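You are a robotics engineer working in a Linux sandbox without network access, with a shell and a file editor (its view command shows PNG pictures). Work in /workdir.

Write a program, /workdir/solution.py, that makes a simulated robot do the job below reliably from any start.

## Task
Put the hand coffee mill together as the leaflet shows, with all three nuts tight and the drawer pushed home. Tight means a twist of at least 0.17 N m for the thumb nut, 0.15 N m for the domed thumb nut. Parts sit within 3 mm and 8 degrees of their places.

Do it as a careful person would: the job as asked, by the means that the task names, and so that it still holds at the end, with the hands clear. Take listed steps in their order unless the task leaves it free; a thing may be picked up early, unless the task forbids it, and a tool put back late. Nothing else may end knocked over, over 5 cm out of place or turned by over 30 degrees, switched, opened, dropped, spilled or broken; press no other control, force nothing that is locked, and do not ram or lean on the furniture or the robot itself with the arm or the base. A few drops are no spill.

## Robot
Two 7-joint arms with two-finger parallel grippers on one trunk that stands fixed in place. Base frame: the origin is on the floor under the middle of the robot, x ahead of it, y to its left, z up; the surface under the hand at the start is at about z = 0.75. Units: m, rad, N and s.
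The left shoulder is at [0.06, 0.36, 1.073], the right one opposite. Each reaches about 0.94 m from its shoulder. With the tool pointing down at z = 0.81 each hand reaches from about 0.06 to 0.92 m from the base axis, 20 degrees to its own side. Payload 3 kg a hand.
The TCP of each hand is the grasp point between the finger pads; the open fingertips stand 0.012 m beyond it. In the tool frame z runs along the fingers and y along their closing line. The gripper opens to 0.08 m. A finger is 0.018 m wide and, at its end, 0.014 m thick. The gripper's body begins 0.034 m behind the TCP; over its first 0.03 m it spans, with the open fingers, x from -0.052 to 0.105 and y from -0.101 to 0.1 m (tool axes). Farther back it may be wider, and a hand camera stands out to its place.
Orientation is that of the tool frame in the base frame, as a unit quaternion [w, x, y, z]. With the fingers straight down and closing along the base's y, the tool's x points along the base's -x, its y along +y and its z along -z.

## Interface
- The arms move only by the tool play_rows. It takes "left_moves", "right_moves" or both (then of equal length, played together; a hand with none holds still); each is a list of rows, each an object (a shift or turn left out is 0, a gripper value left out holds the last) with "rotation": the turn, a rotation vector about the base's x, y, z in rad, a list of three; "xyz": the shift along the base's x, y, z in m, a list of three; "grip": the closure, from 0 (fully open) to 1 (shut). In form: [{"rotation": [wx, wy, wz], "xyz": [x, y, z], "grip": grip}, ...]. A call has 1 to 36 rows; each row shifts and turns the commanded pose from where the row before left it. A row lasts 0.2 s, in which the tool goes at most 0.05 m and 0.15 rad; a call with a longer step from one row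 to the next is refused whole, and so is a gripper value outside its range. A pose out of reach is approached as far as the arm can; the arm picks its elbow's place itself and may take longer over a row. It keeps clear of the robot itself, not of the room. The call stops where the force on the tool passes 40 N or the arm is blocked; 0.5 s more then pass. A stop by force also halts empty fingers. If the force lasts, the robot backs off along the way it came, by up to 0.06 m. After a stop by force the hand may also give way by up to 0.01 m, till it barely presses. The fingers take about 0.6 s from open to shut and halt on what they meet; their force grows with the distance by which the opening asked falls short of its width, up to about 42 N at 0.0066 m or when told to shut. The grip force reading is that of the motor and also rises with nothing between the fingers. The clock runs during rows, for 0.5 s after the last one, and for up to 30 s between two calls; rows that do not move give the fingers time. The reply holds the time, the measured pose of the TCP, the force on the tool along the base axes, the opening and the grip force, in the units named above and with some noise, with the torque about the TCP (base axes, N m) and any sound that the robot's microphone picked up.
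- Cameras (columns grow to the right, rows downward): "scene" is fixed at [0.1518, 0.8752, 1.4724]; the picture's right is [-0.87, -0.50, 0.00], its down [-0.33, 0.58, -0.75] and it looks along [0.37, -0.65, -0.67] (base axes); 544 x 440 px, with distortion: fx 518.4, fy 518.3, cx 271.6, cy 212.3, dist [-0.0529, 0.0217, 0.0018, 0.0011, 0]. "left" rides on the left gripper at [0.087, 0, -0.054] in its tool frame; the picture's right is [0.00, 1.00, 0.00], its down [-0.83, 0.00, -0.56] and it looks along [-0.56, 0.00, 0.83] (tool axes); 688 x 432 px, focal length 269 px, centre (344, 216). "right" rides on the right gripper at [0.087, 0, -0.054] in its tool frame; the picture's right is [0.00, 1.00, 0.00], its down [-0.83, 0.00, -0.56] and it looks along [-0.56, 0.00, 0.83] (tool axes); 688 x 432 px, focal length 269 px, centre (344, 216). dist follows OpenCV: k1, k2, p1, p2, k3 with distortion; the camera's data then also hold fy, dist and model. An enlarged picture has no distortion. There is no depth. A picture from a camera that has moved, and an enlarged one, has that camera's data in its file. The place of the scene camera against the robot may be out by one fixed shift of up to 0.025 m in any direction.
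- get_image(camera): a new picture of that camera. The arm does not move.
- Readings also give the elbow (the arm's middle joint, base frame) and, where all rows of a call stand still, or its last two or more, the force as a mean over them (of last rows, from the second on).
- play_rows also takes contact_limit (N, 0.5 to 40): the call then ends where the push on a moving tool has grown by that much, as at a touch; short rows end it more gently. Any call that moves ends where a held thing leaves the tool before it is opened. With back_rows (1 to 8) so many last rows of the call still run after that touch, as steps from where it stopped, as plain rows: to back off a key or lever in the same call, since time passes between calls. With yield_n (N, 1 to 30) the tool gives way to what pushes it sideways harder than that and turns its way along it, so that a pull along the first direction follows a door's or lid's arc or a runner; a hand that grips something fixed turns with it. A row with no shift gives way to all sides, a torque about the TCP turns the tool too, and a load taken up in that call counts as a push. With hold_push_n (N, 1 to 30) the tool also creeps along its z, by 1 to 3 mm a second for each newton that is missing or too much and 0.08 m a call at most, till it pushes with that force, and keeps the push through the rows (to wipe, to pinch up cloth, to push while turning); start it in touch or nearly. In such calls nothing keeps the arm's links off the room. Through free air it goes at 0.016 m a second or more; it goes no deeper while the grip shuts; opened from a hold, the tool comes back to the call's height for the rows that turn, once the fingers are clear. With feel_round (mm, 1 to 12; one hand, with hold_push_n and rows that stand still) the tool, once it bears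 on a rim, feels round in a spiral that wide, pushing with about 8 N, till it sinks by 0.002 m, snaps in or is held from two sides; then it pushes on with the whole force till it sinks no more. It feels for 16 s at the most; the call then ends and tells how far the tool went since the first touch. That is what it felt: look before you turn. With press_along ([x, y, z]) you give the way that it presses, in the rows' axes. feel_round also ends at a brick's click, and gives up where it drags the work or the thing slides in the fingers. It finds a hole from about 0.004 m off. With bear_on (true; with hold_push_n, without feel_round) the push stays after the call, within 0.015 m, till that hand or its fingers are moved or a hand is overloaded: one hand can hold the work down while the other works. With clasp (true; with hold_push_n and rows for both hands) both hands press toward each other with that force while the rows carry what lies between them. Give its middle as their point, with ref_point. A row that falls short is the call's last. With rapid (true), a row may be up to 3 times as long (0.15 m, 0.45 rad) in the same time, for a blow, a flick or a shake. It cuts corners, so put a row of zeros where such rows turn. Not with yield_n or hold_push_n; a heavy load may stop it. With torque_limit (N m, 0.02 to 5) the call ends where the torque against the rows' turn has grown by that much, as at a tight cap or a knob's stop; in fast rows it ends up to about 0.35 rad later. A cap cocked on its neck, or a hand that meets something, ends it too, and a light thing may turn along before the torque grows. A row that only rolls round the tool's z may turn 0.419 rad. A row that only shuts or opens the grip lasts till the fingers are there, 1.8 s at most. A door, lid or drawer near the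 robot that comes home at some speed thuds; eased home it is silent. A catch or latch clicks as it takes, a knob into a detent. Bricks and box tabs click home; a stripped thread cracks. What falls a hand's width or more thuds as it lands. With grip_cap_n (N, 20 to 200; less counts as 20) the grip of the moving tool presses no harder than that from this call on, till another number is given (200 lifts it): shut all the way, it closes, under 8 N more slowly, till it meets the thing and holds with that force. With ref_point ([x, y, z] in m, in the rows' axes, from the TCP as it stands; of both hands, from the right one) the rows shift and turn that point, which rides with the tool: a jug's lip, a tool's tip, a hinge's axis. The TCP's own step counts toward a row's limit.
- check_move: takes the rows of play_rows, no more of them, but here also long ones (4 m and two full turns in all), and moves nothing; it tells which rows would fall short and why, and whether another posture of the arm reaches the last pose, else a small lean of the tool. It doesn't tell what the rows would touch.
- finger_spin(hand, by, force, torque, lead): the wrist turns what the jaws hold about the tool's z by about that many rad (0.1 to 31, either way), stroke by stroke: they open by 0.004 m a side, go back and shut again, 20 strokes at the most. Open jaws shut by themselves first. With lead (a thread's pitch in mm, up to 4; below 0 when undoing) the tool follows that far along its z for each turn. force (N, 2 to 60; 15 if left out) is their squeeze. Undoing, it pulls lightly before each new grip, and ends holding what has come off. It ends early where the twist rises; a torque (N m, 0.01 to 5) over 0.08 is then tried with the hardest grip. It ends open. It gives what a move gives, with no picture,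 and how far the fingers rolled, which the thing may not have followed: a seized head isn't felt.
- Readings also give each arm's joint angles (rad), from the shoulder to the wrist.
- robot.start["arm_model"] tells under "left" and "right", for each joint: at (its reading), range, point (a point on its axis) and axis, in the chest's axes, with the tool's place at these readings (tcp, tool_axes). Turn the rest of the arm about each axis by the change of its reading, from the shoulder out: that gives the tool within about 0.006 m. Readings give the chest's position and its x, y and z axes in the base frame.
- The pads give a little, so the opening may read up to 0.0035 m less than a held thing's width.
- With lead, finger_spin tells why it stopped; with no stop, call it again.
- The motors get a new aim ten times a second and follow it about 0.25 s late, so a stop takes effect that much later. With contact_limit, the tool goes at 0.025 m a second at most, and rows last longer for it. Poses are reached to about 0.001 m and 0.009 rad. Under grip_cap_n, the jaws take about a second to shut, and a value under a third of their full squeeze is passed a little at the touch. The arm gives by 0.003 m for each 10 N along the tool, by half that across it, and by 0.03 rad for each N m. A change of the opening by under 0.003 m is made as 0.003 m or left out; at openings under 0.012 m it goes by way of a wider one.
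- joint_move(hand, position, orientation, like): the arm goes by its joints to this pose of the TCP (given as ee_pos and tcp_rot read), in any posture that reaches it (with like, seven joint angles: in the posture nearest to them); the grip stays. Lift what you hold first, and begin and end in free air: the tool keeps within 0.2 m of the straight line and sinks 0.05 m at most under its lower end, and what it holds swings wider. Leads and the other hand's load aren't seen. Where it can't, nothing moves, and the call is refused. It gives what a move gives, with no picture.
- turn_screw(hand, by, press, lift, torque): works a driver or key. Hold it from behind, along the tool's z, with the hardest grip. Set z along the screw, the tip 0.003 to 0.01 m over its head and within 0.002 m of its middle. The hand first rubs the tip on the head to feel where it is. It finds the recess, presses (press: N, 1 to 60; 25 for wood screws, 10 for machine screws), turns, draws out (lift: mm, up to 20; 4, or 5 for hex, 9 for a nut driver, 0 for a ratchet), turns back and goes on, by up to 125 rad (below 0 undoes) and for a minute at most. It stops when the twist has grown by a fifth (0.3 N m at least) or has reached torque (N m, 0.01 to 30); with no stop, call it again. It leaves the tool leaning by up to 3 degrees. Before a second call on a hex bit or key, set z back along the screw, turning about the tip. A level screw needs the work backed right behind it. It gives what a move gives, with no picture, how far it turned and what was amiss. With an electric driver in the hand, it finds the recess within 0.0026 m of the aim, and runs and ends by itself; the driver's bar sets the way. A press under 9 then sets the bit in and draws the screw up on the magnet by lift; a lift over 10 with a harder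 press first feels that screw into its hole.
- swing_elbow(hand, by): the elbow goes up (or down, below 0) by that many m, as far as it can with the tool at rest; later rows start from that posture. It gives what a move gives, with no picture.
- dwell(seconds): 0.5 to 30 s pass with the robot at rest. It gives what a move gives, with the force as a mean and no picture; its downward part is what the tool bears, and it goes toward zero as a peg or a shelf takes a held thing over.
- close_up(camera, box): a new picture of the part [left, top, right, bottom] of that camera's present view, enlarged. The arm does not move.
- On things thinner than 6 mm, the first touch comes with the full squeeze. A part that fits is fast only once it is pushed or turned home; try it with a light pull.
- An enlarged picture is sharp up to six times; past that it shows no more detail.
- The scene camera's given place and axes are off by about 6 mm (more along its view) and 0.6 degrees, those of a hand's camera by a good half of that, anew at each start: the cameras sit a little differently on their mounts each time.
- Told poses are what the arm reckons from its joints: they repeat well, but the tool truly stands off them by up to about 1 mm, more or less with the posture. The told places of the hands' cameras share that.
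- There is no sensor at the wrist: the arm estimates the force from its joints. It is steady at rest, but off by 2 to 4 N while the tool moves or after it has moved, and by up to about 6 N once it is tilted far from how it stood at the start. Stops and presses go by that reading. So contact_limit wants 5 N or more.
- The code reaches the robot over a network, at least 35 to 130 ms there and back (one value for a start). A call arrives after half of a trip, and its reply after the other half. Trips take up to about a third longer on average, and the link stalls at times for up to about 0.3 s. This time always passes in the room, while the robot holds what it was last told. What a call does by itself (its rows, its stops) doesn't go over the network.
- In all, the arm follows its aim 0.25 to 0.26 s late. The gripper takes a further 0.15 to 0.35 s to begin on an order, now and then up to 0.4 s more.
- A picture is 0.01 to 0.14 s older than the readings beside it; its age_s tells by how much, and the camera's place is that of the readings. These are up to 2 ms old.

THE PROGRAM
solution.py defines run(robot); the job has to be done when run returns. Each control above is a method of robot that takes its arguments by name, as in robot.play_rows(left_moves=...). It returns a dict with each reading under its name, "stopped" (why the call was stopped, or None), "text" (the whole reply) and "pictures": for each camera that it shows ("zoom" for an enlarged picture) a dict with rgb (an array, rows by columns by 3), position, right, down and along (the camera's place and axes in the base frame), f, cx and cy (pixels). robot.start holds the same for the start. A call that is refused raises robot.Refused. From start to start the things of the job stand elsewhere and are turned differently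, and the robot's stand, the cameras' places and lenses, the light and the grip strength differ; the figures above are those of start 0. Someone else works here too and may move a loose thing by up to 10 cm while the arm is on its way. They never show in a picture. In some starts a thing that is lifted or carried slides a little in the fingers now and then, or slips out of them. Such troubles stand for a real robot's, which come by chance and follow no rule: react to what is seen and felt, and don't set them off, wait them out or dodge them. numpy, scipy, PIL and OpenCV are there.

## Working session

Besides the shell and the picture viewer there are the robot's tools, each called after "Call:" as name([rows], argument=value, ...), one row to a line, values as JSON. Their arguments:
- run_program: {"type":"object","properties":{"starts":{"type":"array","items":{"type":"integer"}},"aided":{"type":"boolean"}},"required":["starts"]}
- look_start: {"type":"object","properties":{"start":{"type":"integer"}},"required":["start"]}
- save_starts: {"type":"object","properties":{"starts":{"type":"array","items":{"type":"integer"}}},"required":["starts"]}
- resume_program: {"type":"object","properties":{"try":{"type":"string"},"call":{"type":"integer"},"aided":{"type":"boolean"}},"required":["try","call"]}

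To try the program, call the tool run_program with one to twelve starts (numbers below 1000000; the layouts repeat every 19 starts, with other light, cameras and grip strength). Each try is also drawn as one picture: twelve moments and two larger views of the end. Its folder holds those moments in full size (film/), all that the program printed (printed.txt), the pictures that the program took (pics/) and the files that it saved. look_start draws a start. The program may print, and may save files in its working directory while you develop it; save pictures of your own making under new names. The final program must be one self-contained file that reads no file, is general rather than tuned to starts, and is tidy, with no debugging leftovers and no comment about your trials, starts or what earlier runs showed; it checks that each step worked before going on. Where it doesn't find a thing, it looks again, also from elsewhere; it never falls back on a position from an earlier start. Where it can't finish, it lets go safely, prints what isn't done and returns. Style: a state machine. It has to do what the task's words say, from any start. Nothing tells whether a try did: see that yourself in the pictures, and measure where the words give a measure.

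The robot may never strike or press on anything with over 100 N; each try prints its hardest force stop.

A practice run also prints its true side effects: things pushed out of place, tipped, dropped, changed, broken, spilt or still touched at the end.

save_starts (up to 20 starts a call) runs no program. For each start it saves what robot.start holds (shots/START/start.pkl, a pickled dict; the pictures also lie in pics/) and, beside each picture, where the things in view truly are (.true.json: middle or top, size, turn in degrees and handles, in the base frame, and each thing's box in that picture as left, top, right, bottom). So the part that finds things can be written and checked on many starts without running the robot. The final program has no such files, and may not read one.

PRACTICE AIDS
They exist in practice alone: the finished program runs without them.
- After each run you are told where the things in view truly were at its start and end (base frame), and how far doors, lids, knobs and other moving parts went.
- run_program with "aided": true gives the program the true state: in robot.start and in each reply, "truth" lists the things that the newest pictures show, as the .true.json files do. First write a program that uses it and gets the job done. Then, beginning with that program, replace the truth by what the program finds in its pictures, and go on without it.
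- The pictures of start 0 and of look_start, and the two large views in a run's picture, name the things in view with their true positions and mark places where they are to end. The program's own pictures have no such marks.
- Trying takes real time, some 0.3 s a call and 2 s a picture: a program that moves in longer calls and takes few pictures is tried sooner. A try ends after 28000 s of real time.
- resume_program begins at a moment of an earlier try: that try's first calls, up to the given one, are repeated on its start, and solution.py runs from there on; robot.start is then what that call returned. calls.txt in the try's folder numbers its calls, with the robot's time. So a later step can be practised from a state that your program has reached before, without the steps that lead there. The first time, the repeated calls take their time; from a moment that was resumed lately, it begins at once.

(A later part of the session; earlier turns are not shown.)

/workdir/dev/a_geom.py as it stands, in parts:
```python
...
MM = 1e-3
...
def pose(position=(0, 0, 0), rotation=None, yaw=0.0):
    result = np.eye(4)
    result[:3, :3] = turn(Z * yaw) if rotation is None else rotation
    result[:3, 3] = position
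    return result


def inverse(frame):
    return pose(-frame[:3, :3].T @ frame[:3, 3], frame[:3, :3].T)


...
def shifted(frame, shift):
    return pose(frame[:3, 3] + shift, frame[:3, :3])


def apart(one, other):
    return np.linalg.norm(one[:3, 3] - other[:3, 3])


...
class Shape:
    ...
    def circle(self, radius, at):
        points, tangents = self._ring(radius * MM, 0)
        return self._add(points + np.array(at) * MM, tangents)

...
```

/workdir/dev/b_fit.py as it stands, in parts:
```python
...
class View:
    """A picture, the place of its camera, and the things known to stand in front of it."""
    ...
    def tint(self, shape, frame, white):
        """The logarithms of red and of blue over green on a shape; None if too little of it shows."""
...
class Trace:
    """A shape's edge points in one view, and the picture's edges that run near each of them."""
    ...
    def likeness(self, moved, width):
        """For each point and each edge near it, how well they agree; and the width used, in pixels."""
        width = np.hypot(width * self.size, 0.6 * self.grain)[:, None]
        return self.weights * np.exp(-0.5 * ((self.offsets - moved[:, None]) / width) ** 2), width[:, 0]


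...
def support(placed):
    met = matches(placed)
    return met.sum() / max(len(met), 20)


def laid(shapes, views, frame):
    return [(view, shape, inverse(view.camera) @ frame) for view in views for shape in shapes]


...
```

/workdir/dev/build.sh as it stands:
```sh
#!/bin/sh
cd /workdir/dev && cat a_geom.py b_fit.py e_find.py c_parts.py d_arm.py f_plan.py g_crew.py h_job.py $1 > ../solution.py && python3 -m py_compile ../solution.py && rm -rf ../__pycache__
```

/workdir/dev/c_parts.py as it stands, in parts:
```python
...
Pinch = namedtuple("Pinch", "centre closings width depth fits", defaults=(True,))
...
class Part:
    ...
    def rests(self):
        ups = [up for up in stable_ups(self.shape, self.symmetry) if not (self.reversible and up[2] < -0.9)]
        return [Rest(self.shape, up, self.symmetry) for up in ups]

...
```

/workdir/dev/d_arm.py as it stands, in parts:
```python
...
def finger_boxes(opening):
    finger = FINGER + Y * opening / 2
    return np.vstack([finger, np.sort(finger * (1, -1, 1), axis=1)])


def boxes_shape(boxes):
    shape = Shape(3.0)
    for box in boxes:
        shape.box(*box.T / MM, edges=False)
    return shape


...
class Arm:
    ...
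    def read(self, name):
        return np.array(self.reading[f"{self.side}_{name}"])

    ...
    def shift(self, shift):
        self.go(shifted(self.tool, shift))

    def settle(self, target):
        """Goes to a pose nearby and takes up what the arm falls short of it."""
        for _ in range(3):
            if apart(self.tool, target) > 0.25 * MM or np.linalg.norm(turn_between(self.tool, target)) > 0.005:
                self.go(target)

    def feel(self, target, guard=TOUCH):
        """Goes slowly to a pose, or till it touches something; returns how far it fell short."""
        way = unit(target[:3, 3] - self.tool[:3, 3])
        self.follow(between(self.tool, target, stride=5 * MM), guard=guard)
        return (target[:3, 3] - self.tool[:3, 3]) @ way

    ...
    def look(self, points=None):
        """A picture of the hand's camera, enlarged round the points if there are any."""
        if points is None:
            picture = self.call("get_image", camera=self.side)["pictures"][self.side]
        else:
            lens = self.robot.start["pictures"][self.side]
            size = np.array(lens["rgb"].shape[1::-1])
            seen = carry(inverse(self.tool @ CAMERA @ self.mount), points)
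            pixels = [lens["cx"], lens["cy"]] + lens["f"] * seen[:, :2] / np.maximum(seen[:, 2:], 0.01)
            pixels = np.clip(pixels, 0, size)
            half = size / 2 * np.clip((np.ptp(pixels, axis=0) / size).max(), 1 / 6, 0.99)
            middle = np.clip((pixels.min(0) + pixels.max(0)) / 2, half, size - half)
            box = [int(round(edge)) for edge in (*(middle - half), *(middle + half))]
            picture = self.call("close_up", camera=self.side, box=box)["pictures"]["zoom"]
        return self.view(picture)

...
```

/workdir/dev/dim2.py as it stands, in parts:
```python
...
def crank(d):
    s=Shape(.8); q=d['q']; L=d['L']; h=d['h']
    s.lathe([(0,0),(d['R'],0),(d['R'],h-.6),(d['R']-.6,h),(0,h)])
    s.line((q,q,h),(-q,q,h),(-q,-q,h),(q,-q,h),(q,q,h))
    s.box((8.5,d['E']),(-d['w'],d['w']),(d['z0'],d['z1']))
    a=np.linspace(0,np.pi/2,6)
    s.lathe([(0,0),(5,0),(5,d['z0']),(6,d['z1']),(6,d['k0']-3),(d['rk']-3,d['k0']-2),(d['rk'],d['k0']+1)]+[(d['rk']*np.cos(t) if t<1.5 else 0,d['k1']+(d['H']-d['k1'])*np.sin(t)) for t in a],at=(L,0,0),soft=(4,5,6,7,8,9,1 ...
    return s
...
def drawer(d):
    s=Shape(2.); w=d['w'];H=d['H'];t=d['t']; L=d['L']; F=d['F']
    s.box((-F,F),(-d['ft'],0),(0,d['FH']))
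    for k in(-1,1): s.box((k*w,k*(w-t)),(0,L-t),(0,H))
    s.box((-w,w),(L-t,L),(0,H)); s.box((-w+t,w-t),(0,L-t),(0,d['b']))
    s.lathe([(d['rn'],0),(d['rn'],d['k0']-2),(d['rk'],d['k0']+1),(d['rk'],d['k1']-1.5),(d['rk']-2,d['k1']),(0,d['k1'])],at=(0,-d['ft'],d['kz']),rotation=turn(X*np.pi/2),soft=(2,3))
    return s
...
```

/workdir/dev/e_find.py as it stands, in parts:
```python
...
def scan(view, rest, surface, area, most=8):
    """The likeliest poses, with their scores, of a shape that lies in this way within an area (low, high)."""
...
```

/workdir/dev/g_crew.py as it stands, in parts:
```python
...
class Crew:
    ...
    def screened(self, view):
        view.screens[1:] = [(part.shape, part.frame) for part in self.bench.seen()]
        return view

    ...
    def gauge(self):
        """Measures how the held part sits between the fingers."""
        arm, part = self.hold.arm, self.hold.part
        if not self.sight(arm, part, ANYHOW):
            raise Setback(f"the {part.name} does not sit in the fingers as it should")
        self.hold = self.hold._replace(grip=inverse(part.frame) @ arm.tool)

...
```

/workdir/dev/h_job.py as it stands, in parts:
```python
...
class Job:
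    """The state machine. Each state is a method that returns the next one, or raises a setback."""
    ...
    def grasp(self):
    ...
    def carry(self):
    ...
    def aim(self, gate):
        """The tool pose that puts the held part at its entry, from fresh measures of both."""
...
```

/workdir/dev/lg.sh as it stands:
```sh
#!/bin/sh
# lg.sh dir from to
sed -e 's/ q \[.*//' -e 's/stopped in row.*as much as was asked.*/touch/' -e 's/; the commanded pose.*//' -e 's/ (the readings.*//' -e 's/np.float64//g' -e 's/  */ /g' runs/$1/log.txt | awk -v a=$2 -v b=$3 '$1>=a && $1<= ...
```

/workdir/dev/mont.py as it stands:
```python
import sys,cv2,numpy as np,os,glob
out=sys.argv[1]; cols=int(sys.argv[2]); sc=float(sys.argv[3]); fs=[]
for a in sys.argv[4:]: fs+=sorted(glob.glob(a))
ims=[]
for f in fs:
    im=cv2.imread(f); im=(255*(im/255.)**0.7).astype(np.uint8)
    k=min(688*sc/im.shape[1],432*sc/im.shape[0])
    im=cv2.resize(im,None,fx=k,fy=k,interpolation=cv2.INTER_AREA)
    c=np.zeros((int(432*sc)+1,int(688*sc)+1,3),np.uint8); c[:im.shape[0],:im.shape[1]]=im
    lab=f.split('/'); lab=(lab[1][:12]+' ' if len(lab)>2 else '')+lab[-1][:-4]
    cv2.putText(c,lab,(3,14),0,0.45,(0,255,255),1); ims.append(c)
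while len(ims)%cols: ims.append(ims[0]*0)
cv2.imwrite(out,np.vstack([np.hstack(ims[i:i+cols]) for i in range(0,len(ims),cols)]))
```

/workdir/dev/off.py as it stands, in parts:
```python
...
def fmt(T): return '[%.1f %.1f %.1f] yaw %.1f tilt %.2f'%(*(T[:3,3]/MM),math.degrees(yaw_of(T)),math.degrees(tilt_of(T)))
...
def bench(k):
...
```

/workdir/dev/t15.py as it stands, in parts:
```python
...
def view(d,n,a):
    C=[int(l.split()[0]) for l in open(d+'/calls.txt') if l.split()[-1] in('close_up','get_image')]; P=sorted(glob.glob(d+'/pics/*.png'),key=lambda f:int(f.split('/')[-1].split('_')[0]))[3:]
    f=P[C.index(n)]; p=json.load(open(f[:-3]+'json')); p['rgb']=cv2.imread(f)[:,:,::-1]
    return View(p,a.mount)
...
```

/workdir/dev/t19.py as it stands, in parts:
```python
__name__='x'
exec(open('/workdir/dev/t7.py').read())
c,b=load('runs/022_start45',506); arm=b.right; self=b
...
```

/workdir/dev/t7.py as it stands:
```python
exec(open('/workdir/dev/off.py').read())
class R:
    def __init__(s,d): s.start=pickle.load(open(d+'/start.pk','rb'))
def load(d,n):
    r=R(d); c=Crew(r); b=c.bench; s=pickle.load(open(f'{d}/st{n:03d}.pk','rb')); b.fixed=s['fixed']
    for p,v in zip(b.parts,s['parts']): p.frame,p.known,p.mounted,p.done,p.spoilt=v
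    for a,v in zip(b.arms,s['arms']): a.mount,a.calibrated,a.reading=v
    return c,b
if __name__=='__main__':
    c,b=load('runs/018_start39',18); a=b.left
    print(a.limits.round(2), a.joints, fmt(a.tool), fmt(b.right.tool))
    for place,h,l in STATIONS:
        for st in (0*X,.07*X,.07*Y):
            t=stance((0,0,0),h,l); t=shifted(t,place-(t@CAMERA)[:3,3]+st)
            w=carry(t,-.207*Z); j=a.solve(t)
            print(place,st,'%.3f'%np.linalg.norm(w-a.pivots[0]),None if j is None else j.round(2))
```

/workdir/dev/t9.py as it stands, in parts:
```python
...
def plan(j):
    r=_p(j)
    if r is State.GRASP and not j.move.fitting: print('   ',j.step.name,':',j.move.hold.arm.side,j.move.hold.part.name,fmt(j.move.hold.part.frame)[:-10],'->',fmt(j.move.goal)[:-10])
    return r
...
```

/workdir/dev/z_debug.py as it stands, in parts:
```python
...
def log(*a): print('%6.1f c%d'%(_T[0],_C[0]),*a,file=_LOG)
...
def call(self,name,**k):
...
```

```bash
cd /workdir; sh dev/lg.sh 023_start52 665 850 330; echo; sh dev/lg.sh 023_start64 960 1330 260 | grep -v "track\|swing_elbow"; ls runs/023_start52/pics | tail -50 | head -20
```

```text
 665.5 c424 fit d114 sight crank met 0.69 d [0.1 1.1 0.3] [-0. 0. 0.] [443.3 411.7 750.3] y-165.2 t0.1
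 668.1 c426 feel short -0.5 F [0.1, -0.7, 1.9] side [-0. -0.2 -0.5]
 671.8 c430 grip 11.1
 672.9 c432 fit d115 sight crank met 0.72 d [-1.1 1.2 0.5] [-0.2 0.1 0.2] [442.6 413.1 770.6] y-164.9 t0.2
 672.9 c432 CARRY crank
 675.3 c433 call play_rows 2.4s stopped in row 8 (left hand): the held thing left the tool
 675.3 c433 SETBACK the part slipped out of the fingers
 675.3 c433 RECOVER crank
 675.3 c433 PLAN crank
 675.3 c433 FIND crank
 688.0 c437 spot crank 0.37 [549.4 365.2 750.1] y-149.6 t0.0 | 0.33 [549.8 365.1 762.2] y-150.4 t163.0 | 0.24 [551.4 362.6 764.0] y-149.4 t135.6 tint [[0.01, -0.05], [0.05, -0.02]]
 703.0 c441 fit d116 examine crank met 0.37 d [ 1.5 0.5 -0.1] [ 1.6 0.3 -2.3] rel [-92.0 -46.5 0.2] y-124.3 t1.6
 709.9 c445 fit d117 examine crank met 0.42 d [0.5 0.1 1.2] [-2.5 -4. 1.1] rel [-92.2 -47.2 13.6] y-123.0 t164.7
 716.9 c449 fit d118 examine crank met 0.39 d [ 0.3 -0.4 -3.8] [-5.9 -1.6 0.4] rel [-89.6 -49.3 10.3] y-122.9 t140.9
 738.0 c461 spot crank 0.18 [548.8 364.6 750.8] y-147.1 t0.0 | 0.13 [1056.9 54.5 759.6] y157.8 t69.1 | 0.13 [806.2 577.2 761.8] y-87.1 t69.1 tint [[0.11, -0.03], [0.13, -0.13]]
 769.9 c465 fit d119 examine crank met 0.36 d [ 2.2 1.2 -0.4] [ 1.8 0.5 -4.7] rel [-92.0 -46.4 0.5] y-124.3 t1.8
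 776.8 c469 fit d120 examine crank met 0.35 d [-4. -1.5 -1.5] [ 1.1 -2.3 4.2] [802.2 575.8 760.2] y-82.7 t66.8
 776.8 c469 SETBACK the crank is nowhere to be seen
 776.8 c469 RECOVER crank
 776.8 c469 PLAN crank
 776.8 c469 FIND crank
 792.7 c477 call joint_move 4.3s None 
 801.3 c483 spot crank 0.17 [548.6 364.8 750.5] y-148.8 t0.0 | 0.14 [827.6 391.8 759.6] y92.1 t90.1 | 0.12 [827.6 411.4 759.1] y-91.7 t90.1 tint [[0.09, -0.02], [0.12, -0.15]]
 833.5 c487 fit d121 examine crank met 0.35 d [ 2.1 0.9 -0.9] [ 0.9 0.5 -2.9] rel [-92.2 -46.6 -0.2] y-124.2 t1.0
 838.8 c489 call swing_elbow 1.1s None 
 842.3 c492 fit d122 examine crank met 0.27 d [0.9 0.5 1.1] [-6.3 -0.7 -0.4] rel [141.9 105.4 11.0] y119.2 t90.6
 842.3 c492 SETBACK the crank is nowhere to be seen
 842.3 c492 RECOVER crank
 842.3 c492 PLAN crank
 842.3 c492 FIND crank

 967.8 c574 fit d153 sight_case case met 0.80 d [-0.2 0.5 -0.1] [ 0. -0. -0.] [570.0 313.3 749.0] y-60.0 t0.0
 967.8 c575 fit d154 sight domed met 0.78 d [-0.2 -0.3 -0.3] [ 0.4 -0.2 0. ] rel [0.2 -0.3 160.5] y60.0 t0.4
 984.4 c579 call finger_spin 14.1s the twist at the wrist rose to the torque asked for 0.367
 998.0 c584 fit d155 sight_case case met 0.79 d [-0.1 -0.5 0.1] [-0. -0. -0.] [569.9 312.7 749.1] y-60.0 t0.0
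 998.0 c585 fit d156 sight domed met 0.76 d [-0.1 -0.1 -0.1] [ 0.3 -0.2 0. ] rel [0.1 -0.2 160.3] y60.0 t0.4
1013.9 c589 call finger_spin 13.5s the twist at the wrist rose to the torque asked for 0.035
1016.7 c592 fit d157 sight crank met 0.68 d [0. 0. 0.3] [ 0.5 -0.2 -0.5] rel [-0.0 0.0 150.3] y-67.7 t0.5
1016.7 c593 fit d158 sight_case case met 0.73 d [0.3 0.6 0.1] [ 0. 0. -0.1] [570.2 313.3 749.2] y-60.1 t0.0
1016.7 c594 fit d159 sight domed met 0.74 d [-0.3 -0.2 0.3] [ 0.4 -0.3 0. ] rel [0.1 -0.3 160.6] y60.1 t0.5
1022.4 c599 fit d160 sight_case case met 0.75 d [-0. -0. -0.2] [ 0. 0. -0.1] [570.2 313.3 749.1] y-60.2 t0.0
1022.4 c600 fit d161 sight domed met 0.76 d [-0.8 0.3 -0.4] [ 0.1 -0.4 0. ] rel [-0.7 -0.6 160.2] y60.2 t0.5
1027.8 c605 fit d162 sight_case case met 0.77 d [-0.1 0. 0.1] [-0. 0. 0.] [570.1 313.3 749.2] y-60.2 t0.0
1027.8 c606 fit d163 sight domed met 0.76 d [-0.6 0.4 0. ] [-0.1 -0.3 -0. ] rel [-0.6 -0.3 160.2] y60.2 t0.4
1033.2 c611 fit d164 sight_case case met 0.64 d [ 0.2 0.1 -0.2] [ 0. 0. -0.1] [570.3 313.3 749.0] y-60.3 t0.0
1033.2 c612 fit d165 sight domed met 0.80 d [-0.1 0.4 -0.3] [-0.3 -0. -0. ] rel [-0.4 0.2 159.9] y60.3 t0.3
1038.6 c617 fit d166 sight_case case met 0.78 d [-0. 0. 0.2] [-0. 0.1 0.2] [570.2 313.3 749.2] y-60.1 t0.1
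1038.6 c618 fit d167 sight domed met 0.77 d [0.2 0.1 0.1] [-0.2 0.1 0. ] rel [0.1 0.2 160.0] y60.1 t0.2
1043.6 c623 fit d168 sight_case case met 0.76 d [-0.1 -0.5 0.1] [ 0. 0. -0.1] [570.1 312.8 749.3] y-60.2 t0.0
1043.6 c624 fit d169 sight domed met 0.79 d [ 0.3 -0.3 0.1] [0.2 0.2 0. ] rel [0.4 0.2 160.1] y60.2 t0.2
1048.7 c629 fit d170 sight crank met 0.59 d [ 0.3 -0. -0.4] [0.2 0. 0.7] rel [0.1 0.3 150.0] y0.7 t0.7
1050.0 c630 PLAN domed nut
1050.0 c630 FIND drawer
1073.8 c640 call joint_move 4.3s None 
1081.8 c646 spot drawer 0.09 [765.9 503.6 794.2] y88.1 t90.1 | 0.09 [559.9 472.0 776.8] y93.5 t90.0 | 0.06 [770.0 612.2 795.1] y84.9 t90.1 tint [[0.16, -0.11], [0.03, -0.03]]
1081.8 c646 SETBACK the drawer is nowhere to be seen
1081.8 c646 RECOVER drawer
1081.8 c646 PLAN drawer
1081.8 c646 FIND drawer
1123.0 c658 spot drawer 0.09 [480.5 51.1 793.8] y-175.6 t90.1 | 0.07 [419.5 435.2 776.2] y99.4 t90.0 | 0.05 [512.6 -311.2 776.5] y-76.1 t90.0 tint [[0.4, -0.36], [0.2, -0.14]]
1123.0 c658 SETBACK the drawer is nowhere to be seen
1123.0 c658 RECOVER drawer
1123.0 c658 PLAN drawer
1123.0 c658 FIND drawer
1159.5 c666 call joint_move 4.2s None 
1167.9 c672 spot drawer 0.14 [766.0 564.9 776.2] y88.8 t89.9 | 0.11 [767.0 618.6 793.8] y-93.2 t89.9 | 0.09 [494.9 635.8 777.0] y91.2 t90.0 tint [[-0.02, 0.03], [0.01, -0.01]]
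1198.3 c677 fit d171 examine drawer met 0.15 d [-4.8 -1.6 1.5] [-0.1 1.3 4.9] [761.1 563.3 777.7] y93.0 t91.2
1198.3 c677 SETBACK the drawer is nowhere to be seen
1198.3 c677 RECOVER drawer
1198.3 c677 PLAN drawer
1198.3 c677 FIND drawer
1218.1 c689 spot drawer 0.15 [766.4 505.8 796.7] y98.6 t89.7 | 0.12 [768.6 456.9 865.0] y91.7 t89.5 | 0.10 [768.1 451.5 776.7] y-88.0 t89.8 tint [[0.31, -0.12], [0.06, -0.01]]
1248.2 c693 fit d172 examine drawer met 0.17 d [-1.2 1.2 0.4] [-0.6 -2.5 0.4] [765.2 507.0 797.1] y38.2 t92.2
1248.2 c693 SETBACK the drawer is nowhere to be seen
1248.2 c693 RECOVER drawer
1248.2 c693 PLAN drawer
1248.2 c693 FIND drawer
1268.1 c705 spot drawer 0.41 [493.1 10.0 749.5] y-82.2 t0.1 | 0.36 [493.0 10.6 789.4] y97.3 t177.2 | 0.07 [409.7 463.1 864.1] y90.8 t89.9 tint [[0.39, -0.39], [0.21, -0.18]]
1296.8 c709 fit d173 examine drawer met 0.70 d [-0.3 0.5 -1.3] [ 0.2 -0.1 -0. ] [492.8 10.4 748.3] y-82.2 t0.3
1296.8 c709 PLAN drawer
1296.8 c709 move right drawer at [492.8 10.4 748.3] y-82.2 t0.3 h0.1>0.5 lean -0.50>-0.50 fit cpu 0.2
1296.8 c709 GRASP drawer
1319.2 c722 calib right [-0.41 1.5 3.43] [ 0.0046 -0.0005 -0.0003] met 0.63 [570.5 310.9 750.0] y-60.1 t0.0
1325.3 c725 fit d174 sight drawer met 0.18 d [ 1.3 -0.3 0.2] [-0. -0. 0.5] [494.1 10.1 748.5] y-81.8 t0.3
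1325.3 c725 fit d175 sight drawer met 0.15 d [-0.6 -2.2 1.6] [-0. -0. 1.3] [492.1 8.2 749.8] y-80.9 t0.3
1325.3 c725 PLAN drawer
1325.3 c725 FIND drawer
561_zoom.json
561_zoom.png
563_left.json
563_left.png
565_left.json
565_left.png
567_left.json
567_left.png
569_left.json
569_left.png
571_left.json
571_left.png
573_left.json
573_left.png
576_zoom.json
576_zoom.png
578_zoom.json
578_zoom.png
580_zoom.json
580_zoom.png
```

```bash
cd /workdir; python3 dev/mont.py /tmp/m.png 2 0.8 runs/023_start52/d116_*.jpg runs/023_start52/d117_*.jpg; sh dev/lg.sh 023_start64 0 130 230 | grep "spot\|calib\|orient"; sh dev/lg.sh 023_start64 1325 1400 200
```

```text
 45.2 c38 spot case 0.27 [663.5 307.1 748.9] y89.5 t0.0 | 0.10 [502.3 461.2 748.5] y0.5 t0.1 | 0.07 [550.0 461.4 750.1] y90.9 t0.0 tint [[0.12, -0.01], [0.32, -0.1]]
 45.2 c38 calib left [ 0.52 -3.47 -1.51] [-0.0039 -0.0015 -0.0041] met 0.64 [664.0 307.4 750.0] y89.5 t0.0
 45.2 c38 orient [664.0 307.4 750.0] y-90.5 t0.0 tops [0.64, 0.55] fronts [44, -28, -17, -14]
 67.5 c47 calib left [-0.02 -2.8 -1.49] [-0.0017 -0.0004 -0.0046] met 0.65 [663.8 307.4 749.4] y-90.4 t0.1
 67.5 c47 orient [663.8 307.4 749.4] y-90.4 t0.1 tops [0.65, 0.55] fronts [64, -41, 8, -35]
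 67.5 c47 spot bottle 0.26 [508.5 -190.7 745.7] y0.8 t0.0 | 0.22 [578.9 -113.3 745.7] y9.1 t0.0 | 0.20 [669.7 -195.4 746.1] y-5.8 t0.1 | 0.12 [586.6 6.5 745.8] y8.1 t0.1 | 0.09 [506.4 -237.5 744.8] y-0.5 t0.0 tint [[-0.34, -0.33],
 67.5 c47 spot drawer 0.13 [490.2 28.1 749.4] y-80.8 t0.0 | 0.09 [765.8 467.2 751.1] y91.8 t0.1 | 0.07 [730.5 495.2 751.1] y-178.3 t0.1 tint [[0.39, -0.05], [0.24, -0.14]]
 89.4 c51 spot hopper 0.30 [554.8 621.7 750.4] y20.9 t0.0 | 0.04 [559.4 612.4 749.7] y29.3 t0.0 | 0.00 [494.2 513.4 748.3] y92.6 t0.0 tint [[0.4, -1.15], [0.43, -1.47]]
 89.4 c51 spot crank 0.48 [559.9 150.6 749.6] y14.4 t0.0 | 0.15 [769.9 544.6 749.5] y-87.9 t0.1 | 0.14 [516.2 -253.4 750.2] y-0.5 t0.0 tint [[-0.04, 0.15], [-0.05, 0.18]]
 89.4 c51 spot ring burr 0.34 [405.1 333.7 749.7] y172.1 t0.1 | 0.34 [405.1 333.7 749.7] y-7.4 t0.1 | 0.06 [676.5 466.6 748.5] y100.5 t0.0 tint [[-0.07, 0.07], [-0.05, 0.1]]
 89.4 c51 spot spindle 0.43 [491.0 163.5 749.1] y0.0 t0.1 | 0.08 [820.9 363.7 749.6] y0.0 t0.0 | 0.07 [490.8 173.5 750.2] y0.0 t0.1 tint [[0.02, -0.01], [-0.0, 0.03]]
 89.4 c51 spot collar 0.44 [492.6 506.3 750.3] y0.0 t0.0 | 0.06 [488.9 516.8 750.8] y0.0 t0.0 | 0.01 [984.3 274.7 749.6] y-0.0 t0.0 tint [[0.71, -0.13], [0.73, -0.25]]
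 89.4 c51 spot first thumb nut 0.46 [532.4 361.2 749.8] y0.0 t0.0 | 0.42 [698.6 183.8 749.8] y0.0 t0.0 | 0.09 [1013.7 363.3 749.7] y-0.0 t0.0 tint [[0.13, -0.46], [0.16, -0.42]]
 89.4 c51 spot second thumb nut 0.42 [698.6 183.8 749.8] y0.0 t0.0 | 0.09 [1013.7 363.3 749.7] y-0.0 t0.0 | 0.06 [982.5 281.4 748.6] y-0.0 t0.0 tint [[0.12, -0.41], [0.09, -0.47]]
 89.4 c51 spot domed nut 0.17 [982.9 281.6 750.7] y-0.0 t0.0 | 0.16 [659.3 431.5 750.6] y0.0 t0.0 | 0.12 [799.7 192.0 751.6] y-0.0 t0.0 tint [[0.04, -0.0], [0.21, -0.14]]
1325.3 c724 call swing_elbow 1.6s None 
1325.3 c725 fit d174 sight drawer met 0.18 d [ 1.3 -0.3 0.2] [-0. -0. 0.5] [494.1 10.1 748.5] y-81.8 t0.3
1325.3 c725 fit d175 sight drawer met 0.15 d [-0.6 -2.2 1.6] [-0. -0. 1.3] [492.1 8.2 749.8] y-80.9 t0.3
1325.3 c725 PLAN drawer
1325.3 c725 FIND drawer
1331.5 c727 call joint_move 3.0s None 
1340.4 c730 call swing_elbow 1.9s None 
1346.0 c733 spot drawer 0.46 [442.2 39.0 749.1] y-81.1 t0.0 | 0.43 [442.0 38.7 790.0] y99.0 t177.0 | 0.35 [555.8 21.2 794.4] y10.6 t89.9 tint [[0.32, -0.32], [0.29, -0.12]]
1359.2 c737 fit d176 examine drawer met 0.73 d [-0.2 -0.7 0.1] [ 0.1 -0.1 -0.1] [442.0 38.2 749.3] y-81.2 t0.2
1359.2 c737 PLAN drawer
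1359.2 c737 move right drawer at [442.0 38.2 749.3] y-81.2 t0.2 h0.2>0.5 lean -0.30>-0.30 fit cpu 0.2
1359.2 c737 GRASP drawer
1369.6 c740 fit d177 sight drawer met 0.72 d [-0.6 -1.7 0.8] [-0. -0. -0.] [441.4 36.5 750.1] y-81.2 t0.1
1372.0 c742 feel short 0.5 F [-0.2, 0.6, 1.8] side [ 0.4 -0.1 0.5]
1375.9 c746 grip 4.5
1376.8 c748 fit d178 sight drawer met 0.64 d [-0.1 -1. 0.8] [-0.1 0.3 0.2] [441.2 35.6 770.4] y-81.0 t0.2
1376.8 c748 CARRY drawer
1382.1 c750 call swing_elbow 1.4s None 
1382.1 c750 SEAT drawer
1382.1 c751 fit d179 sight drawer met 0.18 d [0. 1.1 0.9] [ 0.3 1.1 -0. ] rel [-1.9 -187.8 15.4] y0.1 t1.3
1382.1 c751 fit d180 sight drawer met 0.20 d [0.9 3. 1.7] [2.9 4.4 1.7] rel [-3.1 -186.1 16.2] y1.7 t5.3
1382.1 c751 SETBACK the drawer does not sit in the fingers as it should
1382.1 c751 RECOVER drawer
1383.0 c752 CARRY drawer
1386.1 c753 SET_DOWN drawer
1386.1 c754 fit d181 sight drawer met 0.16 d [0.6 0.7 0.1] [ 0.1 -0.3 -0.1] [341.9 138.5 764.8] y-60.1 t0.6
1386.1 c754 fit d182 sight drawer met 0.19 d [-0.8 2.6 3. ] [ 4.5 6.3 -1.5] [340.5 140.5 767.7] y-61.7 t7.9
1387.4 c755 feel short 12.7 F [-0.7, -0.3, -1.6] side [ 0.6 -0.4 12.7]
1388.8 c756 grip 13.5
1390.0 c758 fit d183 sight drawer met 0.23 d [2.8 0.3 0.3] [ 0. -0.1 -1. ] [344.6 137.8 750.3] y-61.0 t0.1
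1390.0 c758 fit d184 sight drawer met 0.72 d [10. 3.5 -0.2] [ 0.2 -0.1 -3.6] [351.8 141.0 749.8] y-63.5 t0.2
1390.0 c758 PLAN drawer
1390.0 c758 move right drawer at [351.8 141.0 749.8] y-63.5 t0.2 h0.5>0.5 lean -0.50>-0.50 fit cpu 0.2
1390.0 c758 GRASP drawer
1392.0 c760 fit d185 sight drawer met 0.63 d [-0. -0. 0.3] [-0.1 0.1 0.1] [351.8 141.0 750.1] y-63.4 t0.1
1394.5 c762 feel short 0.0 F [-0.1, -0.7, 0.6] side [ 1.2 -0.5 0.1]
1398.0 c766 grip 4.5
1399.1 c768 fit d186 sight drawer met 0.68 d [ 0.1 -0.2 0.9] [ 0.1 -0.4 -0.1] [351.8 140.4 770.9] y-63.5 t0.6
1399.1 c768 CARRY drawer
```

View /tmp/m.png

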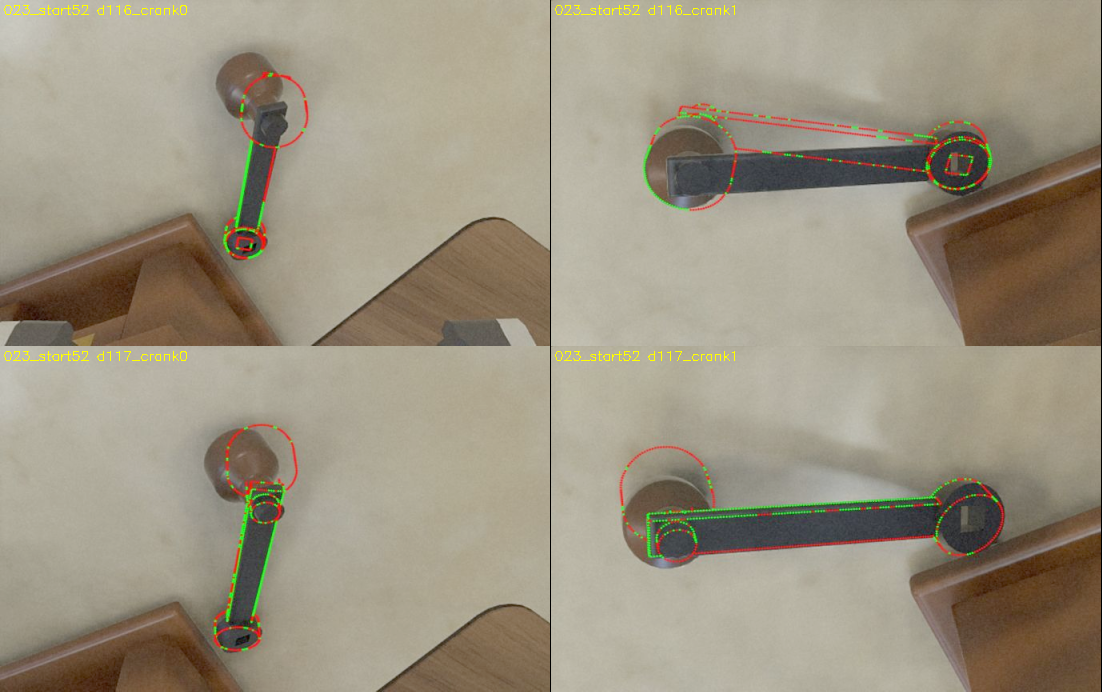

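```bash
cd /workdir; cat dev/tv.py; cat > dev/t22.py <<'EOF'
__name__='x'
exec(open('/workdir/dev/t7.py').read())
import json,glob,re
def picture(d,n):
    C=[int(l.split()[0]) for l in open(d+'/calls.txt') if l.split()[-1] in('close_up','get_image')]; P=sorted(glob.glob(d+'/pics/*.png'),key=lambda f:int(f.split('/')[-1].split('_')[0]))[3:]
    f=P[C.index(n)]; p=json.load(open(f[:-3]+'json')); p['rgb']=cv2.imread(f)[:,:,::-1]; return p
def view(d,n,a,opening=SPAN):
    v=View(picture(d,n),a.mount); v.screens=[(boxes_shape([*finger_boxes(opening),BODY[0]]),v.told@inverse(CAMERA))]; return v
def shots(d,a,b): return [int(l.split()[0]) for l in open(d+'/calls.txt') if l.split()[-1] in('close_up','get_image') and a<=int(l.split()[0])<=b]
def overlay(v,shape,F,name):
    im=(255*(v.rgb[:,:,::-1]/255.)**0.7).astype(np.uint8).copy(); t=Trace(v,shape,inverse(v.camera)@F,0.6*MM)
    if len(t.points):
        m=t.likeness(np.zeros(len(t.points)),0.2*MM)[0].max(1)
        for (u,w),k in zip(t.pixels,m): cv2.circle(im,(int(u*16),int(w*16)),10,(0,255,0) if k>0.4 else (0,0,255),-1,cv2.LINE_AA,4)
    cv2.imwrite(name,im)
EOF
cat > /tmp/a.py <<'EOF'
exec(open('/workdir/dev/t22.py').read())
d='runs/023_start64'; c,b=load(d,630)
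F=pose((.4928,.0104,.75),yaw=math.radians(-82.2))
for lo,hi in ((631,646),(694,705)):
  for i,n in enumerate(shots(d,lo,hi)):
    v=c.screened(view(d,n,b.left)); s=scan(v,b.drawer.rests[0],TABLE,TABLE_TOP)
    print(n,'%.2f'%support(laid([b.drawer.shape],[v],F)),[(round(float(a),2),fmt(f)) for a,f in s if apart(f,F)<.04][:1],'best %.2f'%s[0][0], v.tint(b.drawer.shape,F,b.left.white))
    if lo==631: overlay(v,b.drawer.shape,F,f'/tmp/o{i}.png')
EOF
OMP_NUM_THREADS=1 python3 /tmp/a.py; python3 dev/mont.py /tmp/m.png 3 0.6 /tmp/o[0-5].png
```

```text
exec(open('/workdir/dev/off.py').read())
import re,glob
def tourviews(d,mount=None):
    G,T=pickle.load(open(d+'/tour.pk','rb'))
    if mount is None:
        l=[x for x in open(d+'/log.txt') if 'calib left' in x][1]; a=re.findall(r'\[([^\]]*)\]',l); mount=pose(np.array(a[0].split(),float)*MM,turn(np.array(a[1].split(),float)))
    def mk(e):
        t=e['told']; v=View(dict(rgb=cv2.imdecode(e['rgb'],1),f=e['f'],cx=e['centre'][0]+.5,cy=e['centre'][1]+.5,right=t[:3,0],down=t[:3,1],along=t[:3,2],position=t[:3,3]),mount)
        v.screens=[(boxes_shape([*finger_boxes(.08), BODY[0]]),v.told@inverse(CAMERA))]; return v
    return [[mk(e) for e in g] for g in G],T,mount
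def draw(v,items,k=3):
    im=cv2.resize(v.rgb[:,:,::-1],None,fx=k,fy=k,interpolation=cv2.INTER_CUBIC)
    for sh,f in items:
        p,_=sh.edges(carry(inverse(f),v.camera[:3,3]))
        for u in v.project(carry(f,p)): cv2.circle(im,tuple(((u+.5)*k).astype(int)),1,(0,0,255),-1)
    return im
634 0.71 [] best 0.34 [ 0.26691878 -0.19056862]
636 0.70 [(0.46, '[489.7 10.3 750.0] yaw -82.7 tilt 0.00')] best 0.47 [ 0.33948934 -0.35593226]
638 0.56 [(0.5, '[491.7 10.3 750.0] yaw -82.7 tilt 0.00')] best 0.50 [ 0.39709519 -0.15434142]
642 0.66 [(0.55, '[491.7 10.3 750.0] yaw -82.7 tilt 0.00')] best 0.55 [ 0.24552683 -0.19626009]
644 0.61 [] best 0.36 [ 0.32115131 -0.23682731]
646 0.00 [] best 0.38 None
695 0.55 [(0.37, '[491.7 10.3 750.0] yaw -82.7 tilt 0.00')] best 0.37 [ 0.35518224 -0.36811327]
697 0.65 [(0.5, '[491.7 12.3 750.0] yaw -82.7 tilt 0.00')] best 0.50 [ 0.33052392 -0.19025127]
699 0.58 [(0.52, '[491.7 10.3 750.0] yaw -82.7 tilt 0.00')] best 0.52 [ 0.32567328 -0.1543288 ]
701 0.77 [(0.49, '[489.3 12.1 750.0] yaw -87.6 tilt 0.00')] best 0.54 [ 0.1485714  -0.13314018]
703 0.49 [] best 0.34 [ 0.36359704 -0.2941345 ]
705 0.00 [] best 0.37 None
```

View /tmp/m.png

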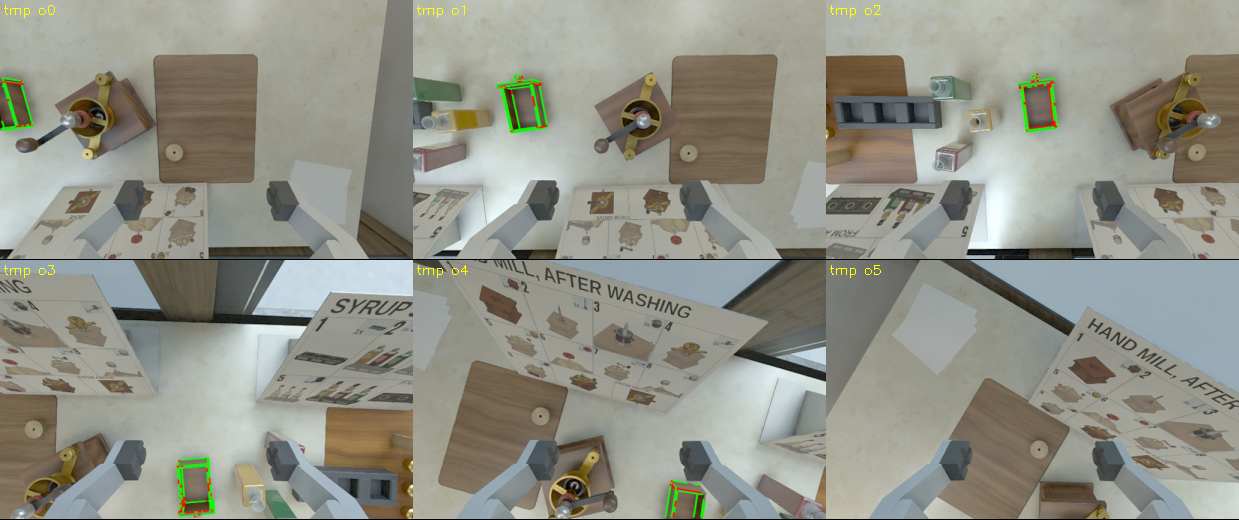

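```bash
cd /workdir; awk '$1>=755 && $1<=800' runs/023_start54/log.txt | sed -e 's/stopped in row.*as much as was asked[^q]*/touch /' | cut -c1-220; echo; awk '$1>=700 && $1<=760' runs/023_start66/log.txt | sed -e 's/stopped in row.*as much as was asked[^q]*/touch /' | cut -c1-220; echo; sh dev/lg.sh 023_start50 1060 1125 200; echo; sh dev/lg.sh 023_start55 0 200 200 | tail -32
```

```text
 755.5 c501    feel short 15.5 F [-2.5, 4.0, -0.7] side [-0.5  5.2 14.6]
 756.4 c503    fit d139 sight crank met 0.77 d [ 0.  -0.1  0. ] [ 0.3 -0.1  0. ] rel [2.3 -1.2 165.2] y162.3 t4.2
 756.4 c504    fit d140 sight_case case met 0.84 d [-0.  -0.1 -0. ] [-0. -0. -0.] [631.5 306.2 750.4] y0.7 t0.0
 756.4 c505    square d141 [np.float64(0.72), np.float64(0.71), np.float64(0.67), np.float64(0.66)] [1.3 0.2 154.7] y178.5 t0.0
 757.8 c507    fit d142 sight crank met 0.74 d [-0.1  0.  -0.1] [ 0.  0. -0.] rel [2.2 -1.1 165.1] y162.4 t4.2
 757.8 c508    fit d143 sight_case case met 0.84 d [-0.  0.  0.] [-0. -0.  0.] [631.5 306.2 750.5] y0.7 t0.0
 757.8 c509    square d144 [np.float64(0.72), np.float64(0.72), np.float64(0.67), np.float64(0.68)] [1.3 0.2 154.7] y178.9 t0.0
 761.7 c513    feel short 15.4 F [-2.5, 4.0, -0.8] side [ 2.7  4.7 14.4]
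 762.6 c514   SETBACK the crank will not go in
 762.6 c514 RECOVER crank
 765.2 c515 CARRY crank
 768.3 c517    REFUSED joint_move it found no way there; nothing moved
 768.3 c517   SETBACK joint_move was refused: it found no way there; nothing moved
 768.3 c517 RECOVER crank
 768.3 c517 CARRY crank
 769.5 c519    REFUSED joint_move it found no way there; nothing moved
 769.5 c519   SETBACK joint_move was refused: it found no way there; nothing moved
 769.5 c519 RECOVER crank
 769.5 c519 CARRY crank
 775.5 c521    call joint_move 4.6s None  q [-0.37, -0.39, 0.0, 2.36, 0.11, 1.2, 1.25]
 781.8 c522 SET_DOWN crank
 781.8 c523    fit d145 sight crank met 0.81 d [-0.   0.2 -0.6] [0.1 0.2 0.1] [465.4 476.5 764.3] y95.6 t2.9
 785.9 c527    call play_rows 1.5s stopped in row 3 (left hand): the force on the tool passed its limit at 40 N (the readings are from after the stop); the commanded pose is now the measured one  q [-0.38, 0.37, 0.06, 2.
 785.9 c527    feel short 1.7 F [-0.8, 0.3, -0.5] side [-1.5 -0.5  1.7]
 787.1 c528    grip 20.0
 788.3 c530    fit d146 sight crank met 0.65 d [-0.9 -0.5  0.6] [ 0.  -0.  -0.3] [463.0 475.6 750.6] y95.3 t0.1
 788.3 c530 PLAN crank
 788.3 c530   move left crank at [463.0 475.6 750.6] y95.3 t0.1 h1.7>3.1 lean 0.30>0.30 fit cpu 0.1
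 788.3 c530 GRASP crank
 790.3 c532    fit d147 sight crank met 0.62 d [-0.2  0.1  0.3] [ 0. -0.  0.] [462.8 475.7 750.9] y95.3 t0.1
 792.9 c534    feel short -0.9 F [1.5, 1.2, 0.5] side [-0.1 -0.1 -0.9]
 795.8 c537    grip 11.0
 796.8 c539    fit d148 sight crank met 0.76 d [-0.6 -0.2 -0. ] [-0.6  0.3 -0.3] [462.5 475.7 771.4] y95.0 t0.7
 796.8 c539 CARRY crank

 705.6 c427    call swing_elbow 1.6s None  q [0.66, 0.52, 0.11, 1.7, -0.21, 0.64, 0.37]
 709.4 c430    call swing_elbow 1.1s None  q [0.35, 0.84, 0.29, 1.14, 0.06, 1.06, -1.19]
 710.5 c433    calib right [-1.44  1.21  3.43] [ 0.0039 -0.0012 -0.0009] met 0.61 [696.6 196.9 750.0] y-149.9 t0.0
 718.1 c435    call joint_move 4.5s None  q [0.28, -0.14, 0.13, 2.26, 0.99, 0.93, 1.4]
 722.1 c437    fit d113 sight domed met 0.68 d [-2.3  1.6  0.3] [ 0. -0.  0.] rel [39.0 113.0 0.2] y149.9 t0.0
 724.7 c439    feel short -0.5 F [-1.0, -0.6, 0.5] side [ 0.2 -0.5 -0.5]
 728.2 c443    grip 23.7
 729.3 c445    fit d114 sight domed met 0.73 d [-1.4 -0.8 -0.2] [0.9 0.1 0. ] rel [40.4 112.9 19.8] y149.9 t1.0
 729.3 c445 CARRY domed nut
 734.7 c447    REFUSED joint_move it found no way there; nothing moved
 734.7 c447   SETBACK joint_move was refused: it found no way there; nothing moved
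 734.7 c447 RECOVER domed nut
 734.7 c447 CARRY domed nut
 741.0 c448 SET_DOWN domed nut
 741.0 c449    fit d115 sight domed met 0.70 d [0.4 0.6 0.1] [-0.2  0.1 -0. ] [419.4 180.8 765.0] y29.8 t0.1
 744.7 c453    feel short 1.0 F [0.0, -1.5, 1.3] side [ 0.3 -0.2  1. ]
 745.9 c454    grip 33.8
 747.1 c456    fit d116 sight domed met 0.69 d [-0.4  0.   0.5] [ 0.  0. -0.] [419.4 179.6 750.5] y29.8 t0.0
 747.1 c456 PLAN domed nut
 747.1 c456   move left domed nut at [419.4 179.6 750.5] y29.8 t0.0 h-1.8>-3.1 lean 0.00>-0.00 fit cpu 0.3
 747.1 c456 GRASP domed nut
 754.6 c458    call swing_elbow 1.4s None  q [-0.22, -0.83, -0.06, 2.58, -0.04, 1.39, -0.25]
 759.2 c460    fit d117 sight domed met 0.67 d [ 1.9  0.6 -0.3] [ 0. -0. -0.] [421.3 180.2 750.2] y29.8 t0.0

1064.6 c692 fit d190 sight crank met 0.57 d [-0.1 -0.1 -0.1] [0.3 0.3 3. ] rel [0.6 0.2 149.9] y3.0 t0.7
1065.9 c693 PLAN domed nut
1065.9 c693 move left drawer at [534.1 -31.4 749.8] y-110.0 t0.0 h-0.3>0.7 lean -0.30>-0.30 fit cpu 0.1
1065.9 c693 GRASP drawer
1075.5 c696 fit d191 sight drawer met 0.74 d [-0.3 -0.4 -0.2] [ 0.1 -0.1 -0. ] [533.8 -31.7 749.6] y-110.0 t0.2
1077.8 c698 feel short -0.7 F [-0.2, -0.9, 0.4] side [ 0.8 0.7 -0.7]
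1081.2 c702 grip 4.5
1082.2 c704 fit d192 sight drawer met 0.63 d [ 0.3 0.1 -0.1] [ 0.2 0.1 -0.2] [534.4 -30.9 769.4] y-110.2 t0.3
1082.2 c704 CARRY drawer
1085.7 c705 SEAT drawer
1085.7 c706 fit d193 sight drawer met 0.64 d [-0.3 -1.7 1. ] [-2.1 1.9 0.1] rel [0.9 -191.9 15.0] y0.3 t2.7
1085.7 c707 fit d194 sight_case case met 0.24 d [0. 0. 0.] [0. 0. 0.] [644.5 264.6 749.6] y-47.6 t0.0
1085.7 c707 fit d195 sight_case case met 0.00 d [1. 1. 0.5] [-0. 0. -0.1] [645.4 265.7 750.0] y-47.7 t0.0
1085.7 c707 SETBACK the case is not where it was seen
1085.7 c707 RECOVER drawer
1086.7 c708 CARRY drawer
1091.6 c709 SET_DOWN drawer
1091.6 c710 fit d196 sight drawer met 0.53 d [-0.3 1.7 0.7] [ 1.2 1. -0.1] rel [-46.5 -145.8 15.7] y-89.4 t1.8
1095.1 c714 feel short 1.4 F [-0.4, 0.3, 3.9] side [-0.1 -1. 1.4]
1096.2 c715 grip 13.4
1097.3 c717 fit d197 sight drawer met 0.73 d [ 0.3 -0.4 -0.4] [0.1 0. 0.3] rel [-43.0 -146.3 -0.0] y-89.6 t0.1
1097.3 c717 PLAN drawer
1097.3 c717 FIND drawer
1119.2 c729 spot case 0.25 [644.6 265.6 749.9] y132.7 t0.1 | 0.13 [656.2 276.3 750.1] y42.6 t0.1 | 0.08 [632.6 277.7 749.9] y133.4 t0.0 tint [[0.46, -0.44], [0.33, -0.28]]
1119.2 c729 orient [644.6 265.6 749.9] y-47.3 t0.0 tops [0.49, 0.46] fronts [79, -40, -8, -42]

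 0.0 c0 SURVEY case
 5.6 c2 call swing_elbow 1.2s None 
 49.6 c38 spot case 0.12 [660.5 403.9 746.2] y5.4 t0.0 | 0.12 [660.9 403.2 746.5] y94.9 t0.0 | 0.09 [661.1 390.7 749.6] y95.5 t0.1 tint [[0.37, -0.15], [0.37, -0.15]]
 49.6 c38 calib left [-0.23 -1.7 -8.37] [-0.0005 -0.0057 0.0022] met 0.52 [660.3 402.8 749.9] y95.0 t0.0
 49.6 c38 orient [660.3 402.8 749.9] y-85.0 t0.0 tops [0.52, 0.43] fronts [5, -78, -10, -22]
 72.8 c47 calib left [-0.43 -0.53 -8.95] [ 0.0025 -0.0054 0.0018] met 0.57 [660.1 402.9 750.1] y-85.0 t0.0
 72.8 c47 orient [660.1 402.9 750.1] y-85.0 t0.0 tops [0.57, 0.48] fronts [79, -47, -4, -15]
 72.8 c47 spot bottle 0.25 [668.6 -148.1 746.6] y83.3 t0.1 | 0.24 [578.2 -65.3 747.5] y7.7 t0.0 | 0.17 [668.9 -144.8 746.0] y81.2 t0.1 | 0.13 [546.3 -243.7 745.0] y1.3 t0.0 | 0.12 [508.0 -142.2 746.3]
 72.8 c47 spot drawer 0.36 [539.8 94.9 749.6] y-18.7 t0.1 | 0.20 [537.2 87.6 749.3] y-18.8 t0.1 | 0.12 [581.9 219.5 749.2] y161.4 t0.1 tint [[0.32, -0.17], [0.19, -0.13]]
 72.8 c47 spot hopper 0.22 [689.0 670.4 750.6] y157.0 t0.1 | 0.05 [681.8 667.0 751.0] y152.1 t0.1 | 0.00 [670.1 508.8 749.7] y90.6 t0.0 tint [[0.25, -0.79], [0.43, -1.28]]
 94.8 c51 Traceback (most recent call last):
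 94.8 c51 END cpu 22
```

```bash
cd /workdir; python3 dev/mont.py /tmp/m.png 3 0.6 runs/023_start50/d193_*.jpg runs/023_start50/d194_*.jpg runs/023_start64/d179_*.jpg; for r in runs/02[0-3]_start*; do grep -h "move .* drawer .* fit cpu" $r/log.txt | head -1 | awk '{print $4, $12,$13,$14}' | tr '\n' ';'; done; echo; grep -h -A3 "SEAT drawer" runs/02[0-3]_*/log.txt | grep sight_case | awk '{print $8}' | tr '\n' ' '
```

```text
left h-1.9>-1.2 lean -0.50>-0.50;right h0.1>2.2 lean -0.50>-0.50;right h1.1>1.0 lean -0.50>-0.50;left h-0.3>0.7 lean -0.30>-0.30;right h-2.7>1.6 lean -0.50>-0.50;right h0.1>0.5 lean -0.50>-0.50;left h-1.4>-1.1 lean -0.30>-0.30;
0.78 0.73 0.24 0.00 grep: runs/021_start39/log.txt: No such file or directory
```

View /tmp/m.png

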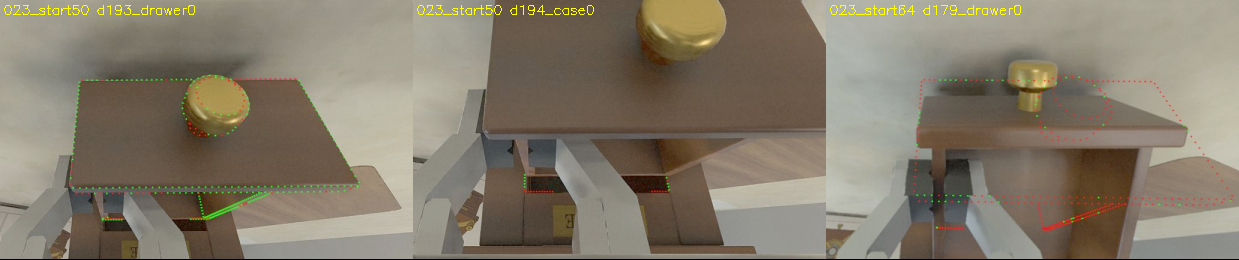

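```bash
cd /workdir; cat > dev/z_res.py <<'EOF'

class _Proxy:
    def __init__(s,robot,start): s._r=robot; s.start=start
    def __getattr__(s,n): return getattr(s._r,n)
def resumed(robot,d,n):
    d='/workdir/runs/'+d; j=_J[0]=Job(_Proxy(robot,pickle.load(open(d+'/start.pk','rb')))); j._start=j.bench.left.robot.start
    pickle.dump(j._start,open('start.pk','wb'))
    b=j.bench; s=pickle.load(open(f'{d}/st{n:03d}.pk','rb')); b.fixed=s['fixed'].astype(float); j.surveyed=True
    for p,v in zip(b.parts,s['parts']): p.frame,p.known,p.mounted,p.done,p.spoilt=v
    for a,v in zip(b.arms,s['arms']): a.mount,a.calibrated,a.reading=v
    _T[0]=max(a.reading['t'] for a in b.arms); _C[0]=n
    j.step=next(p for p in b.parts if not p.done)
    return j
EOF
cat > dev/z_x1.py <<'EOF'

def run(robot):
  try:
    j=resumed(robot,'023_start51',582); b=j.bench; c=j.crew
    b.crank.pinches[0]=Pinch((0,0,5),(Y,),20.9,3.8)
    j.plan(); j.grasp(); arm=c.hold.arm
    for k in range(2):
        arm.call('dwell',seconds=4); c.gauge()
    for k in range(2):
        arm.shift(Z*.08); arm.shift(-Z*.08); c.gauge()
    j.carry()
    tool=j.aim(25); tool=shifted(tool,X*1.5*MM); arm.settle(shifted(tool,Z*.025)); arm.feel(tool); c.gauge()
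    r=arm.call('play_rows',left_moves=[{}]*2,hold_push_n=8,feel_round=3,press_along=[0,0,-1]); log(r['text'][:900]); c.gauge()
    log('short',(arm.tool[:3,3]-tool[:3,3])/MM)
  except Exception: log(traceback.format_exc())
EOF
sh dev/build.sh "z_debug.py z_res.py z_x1.py"
```

```text
(no output)
```

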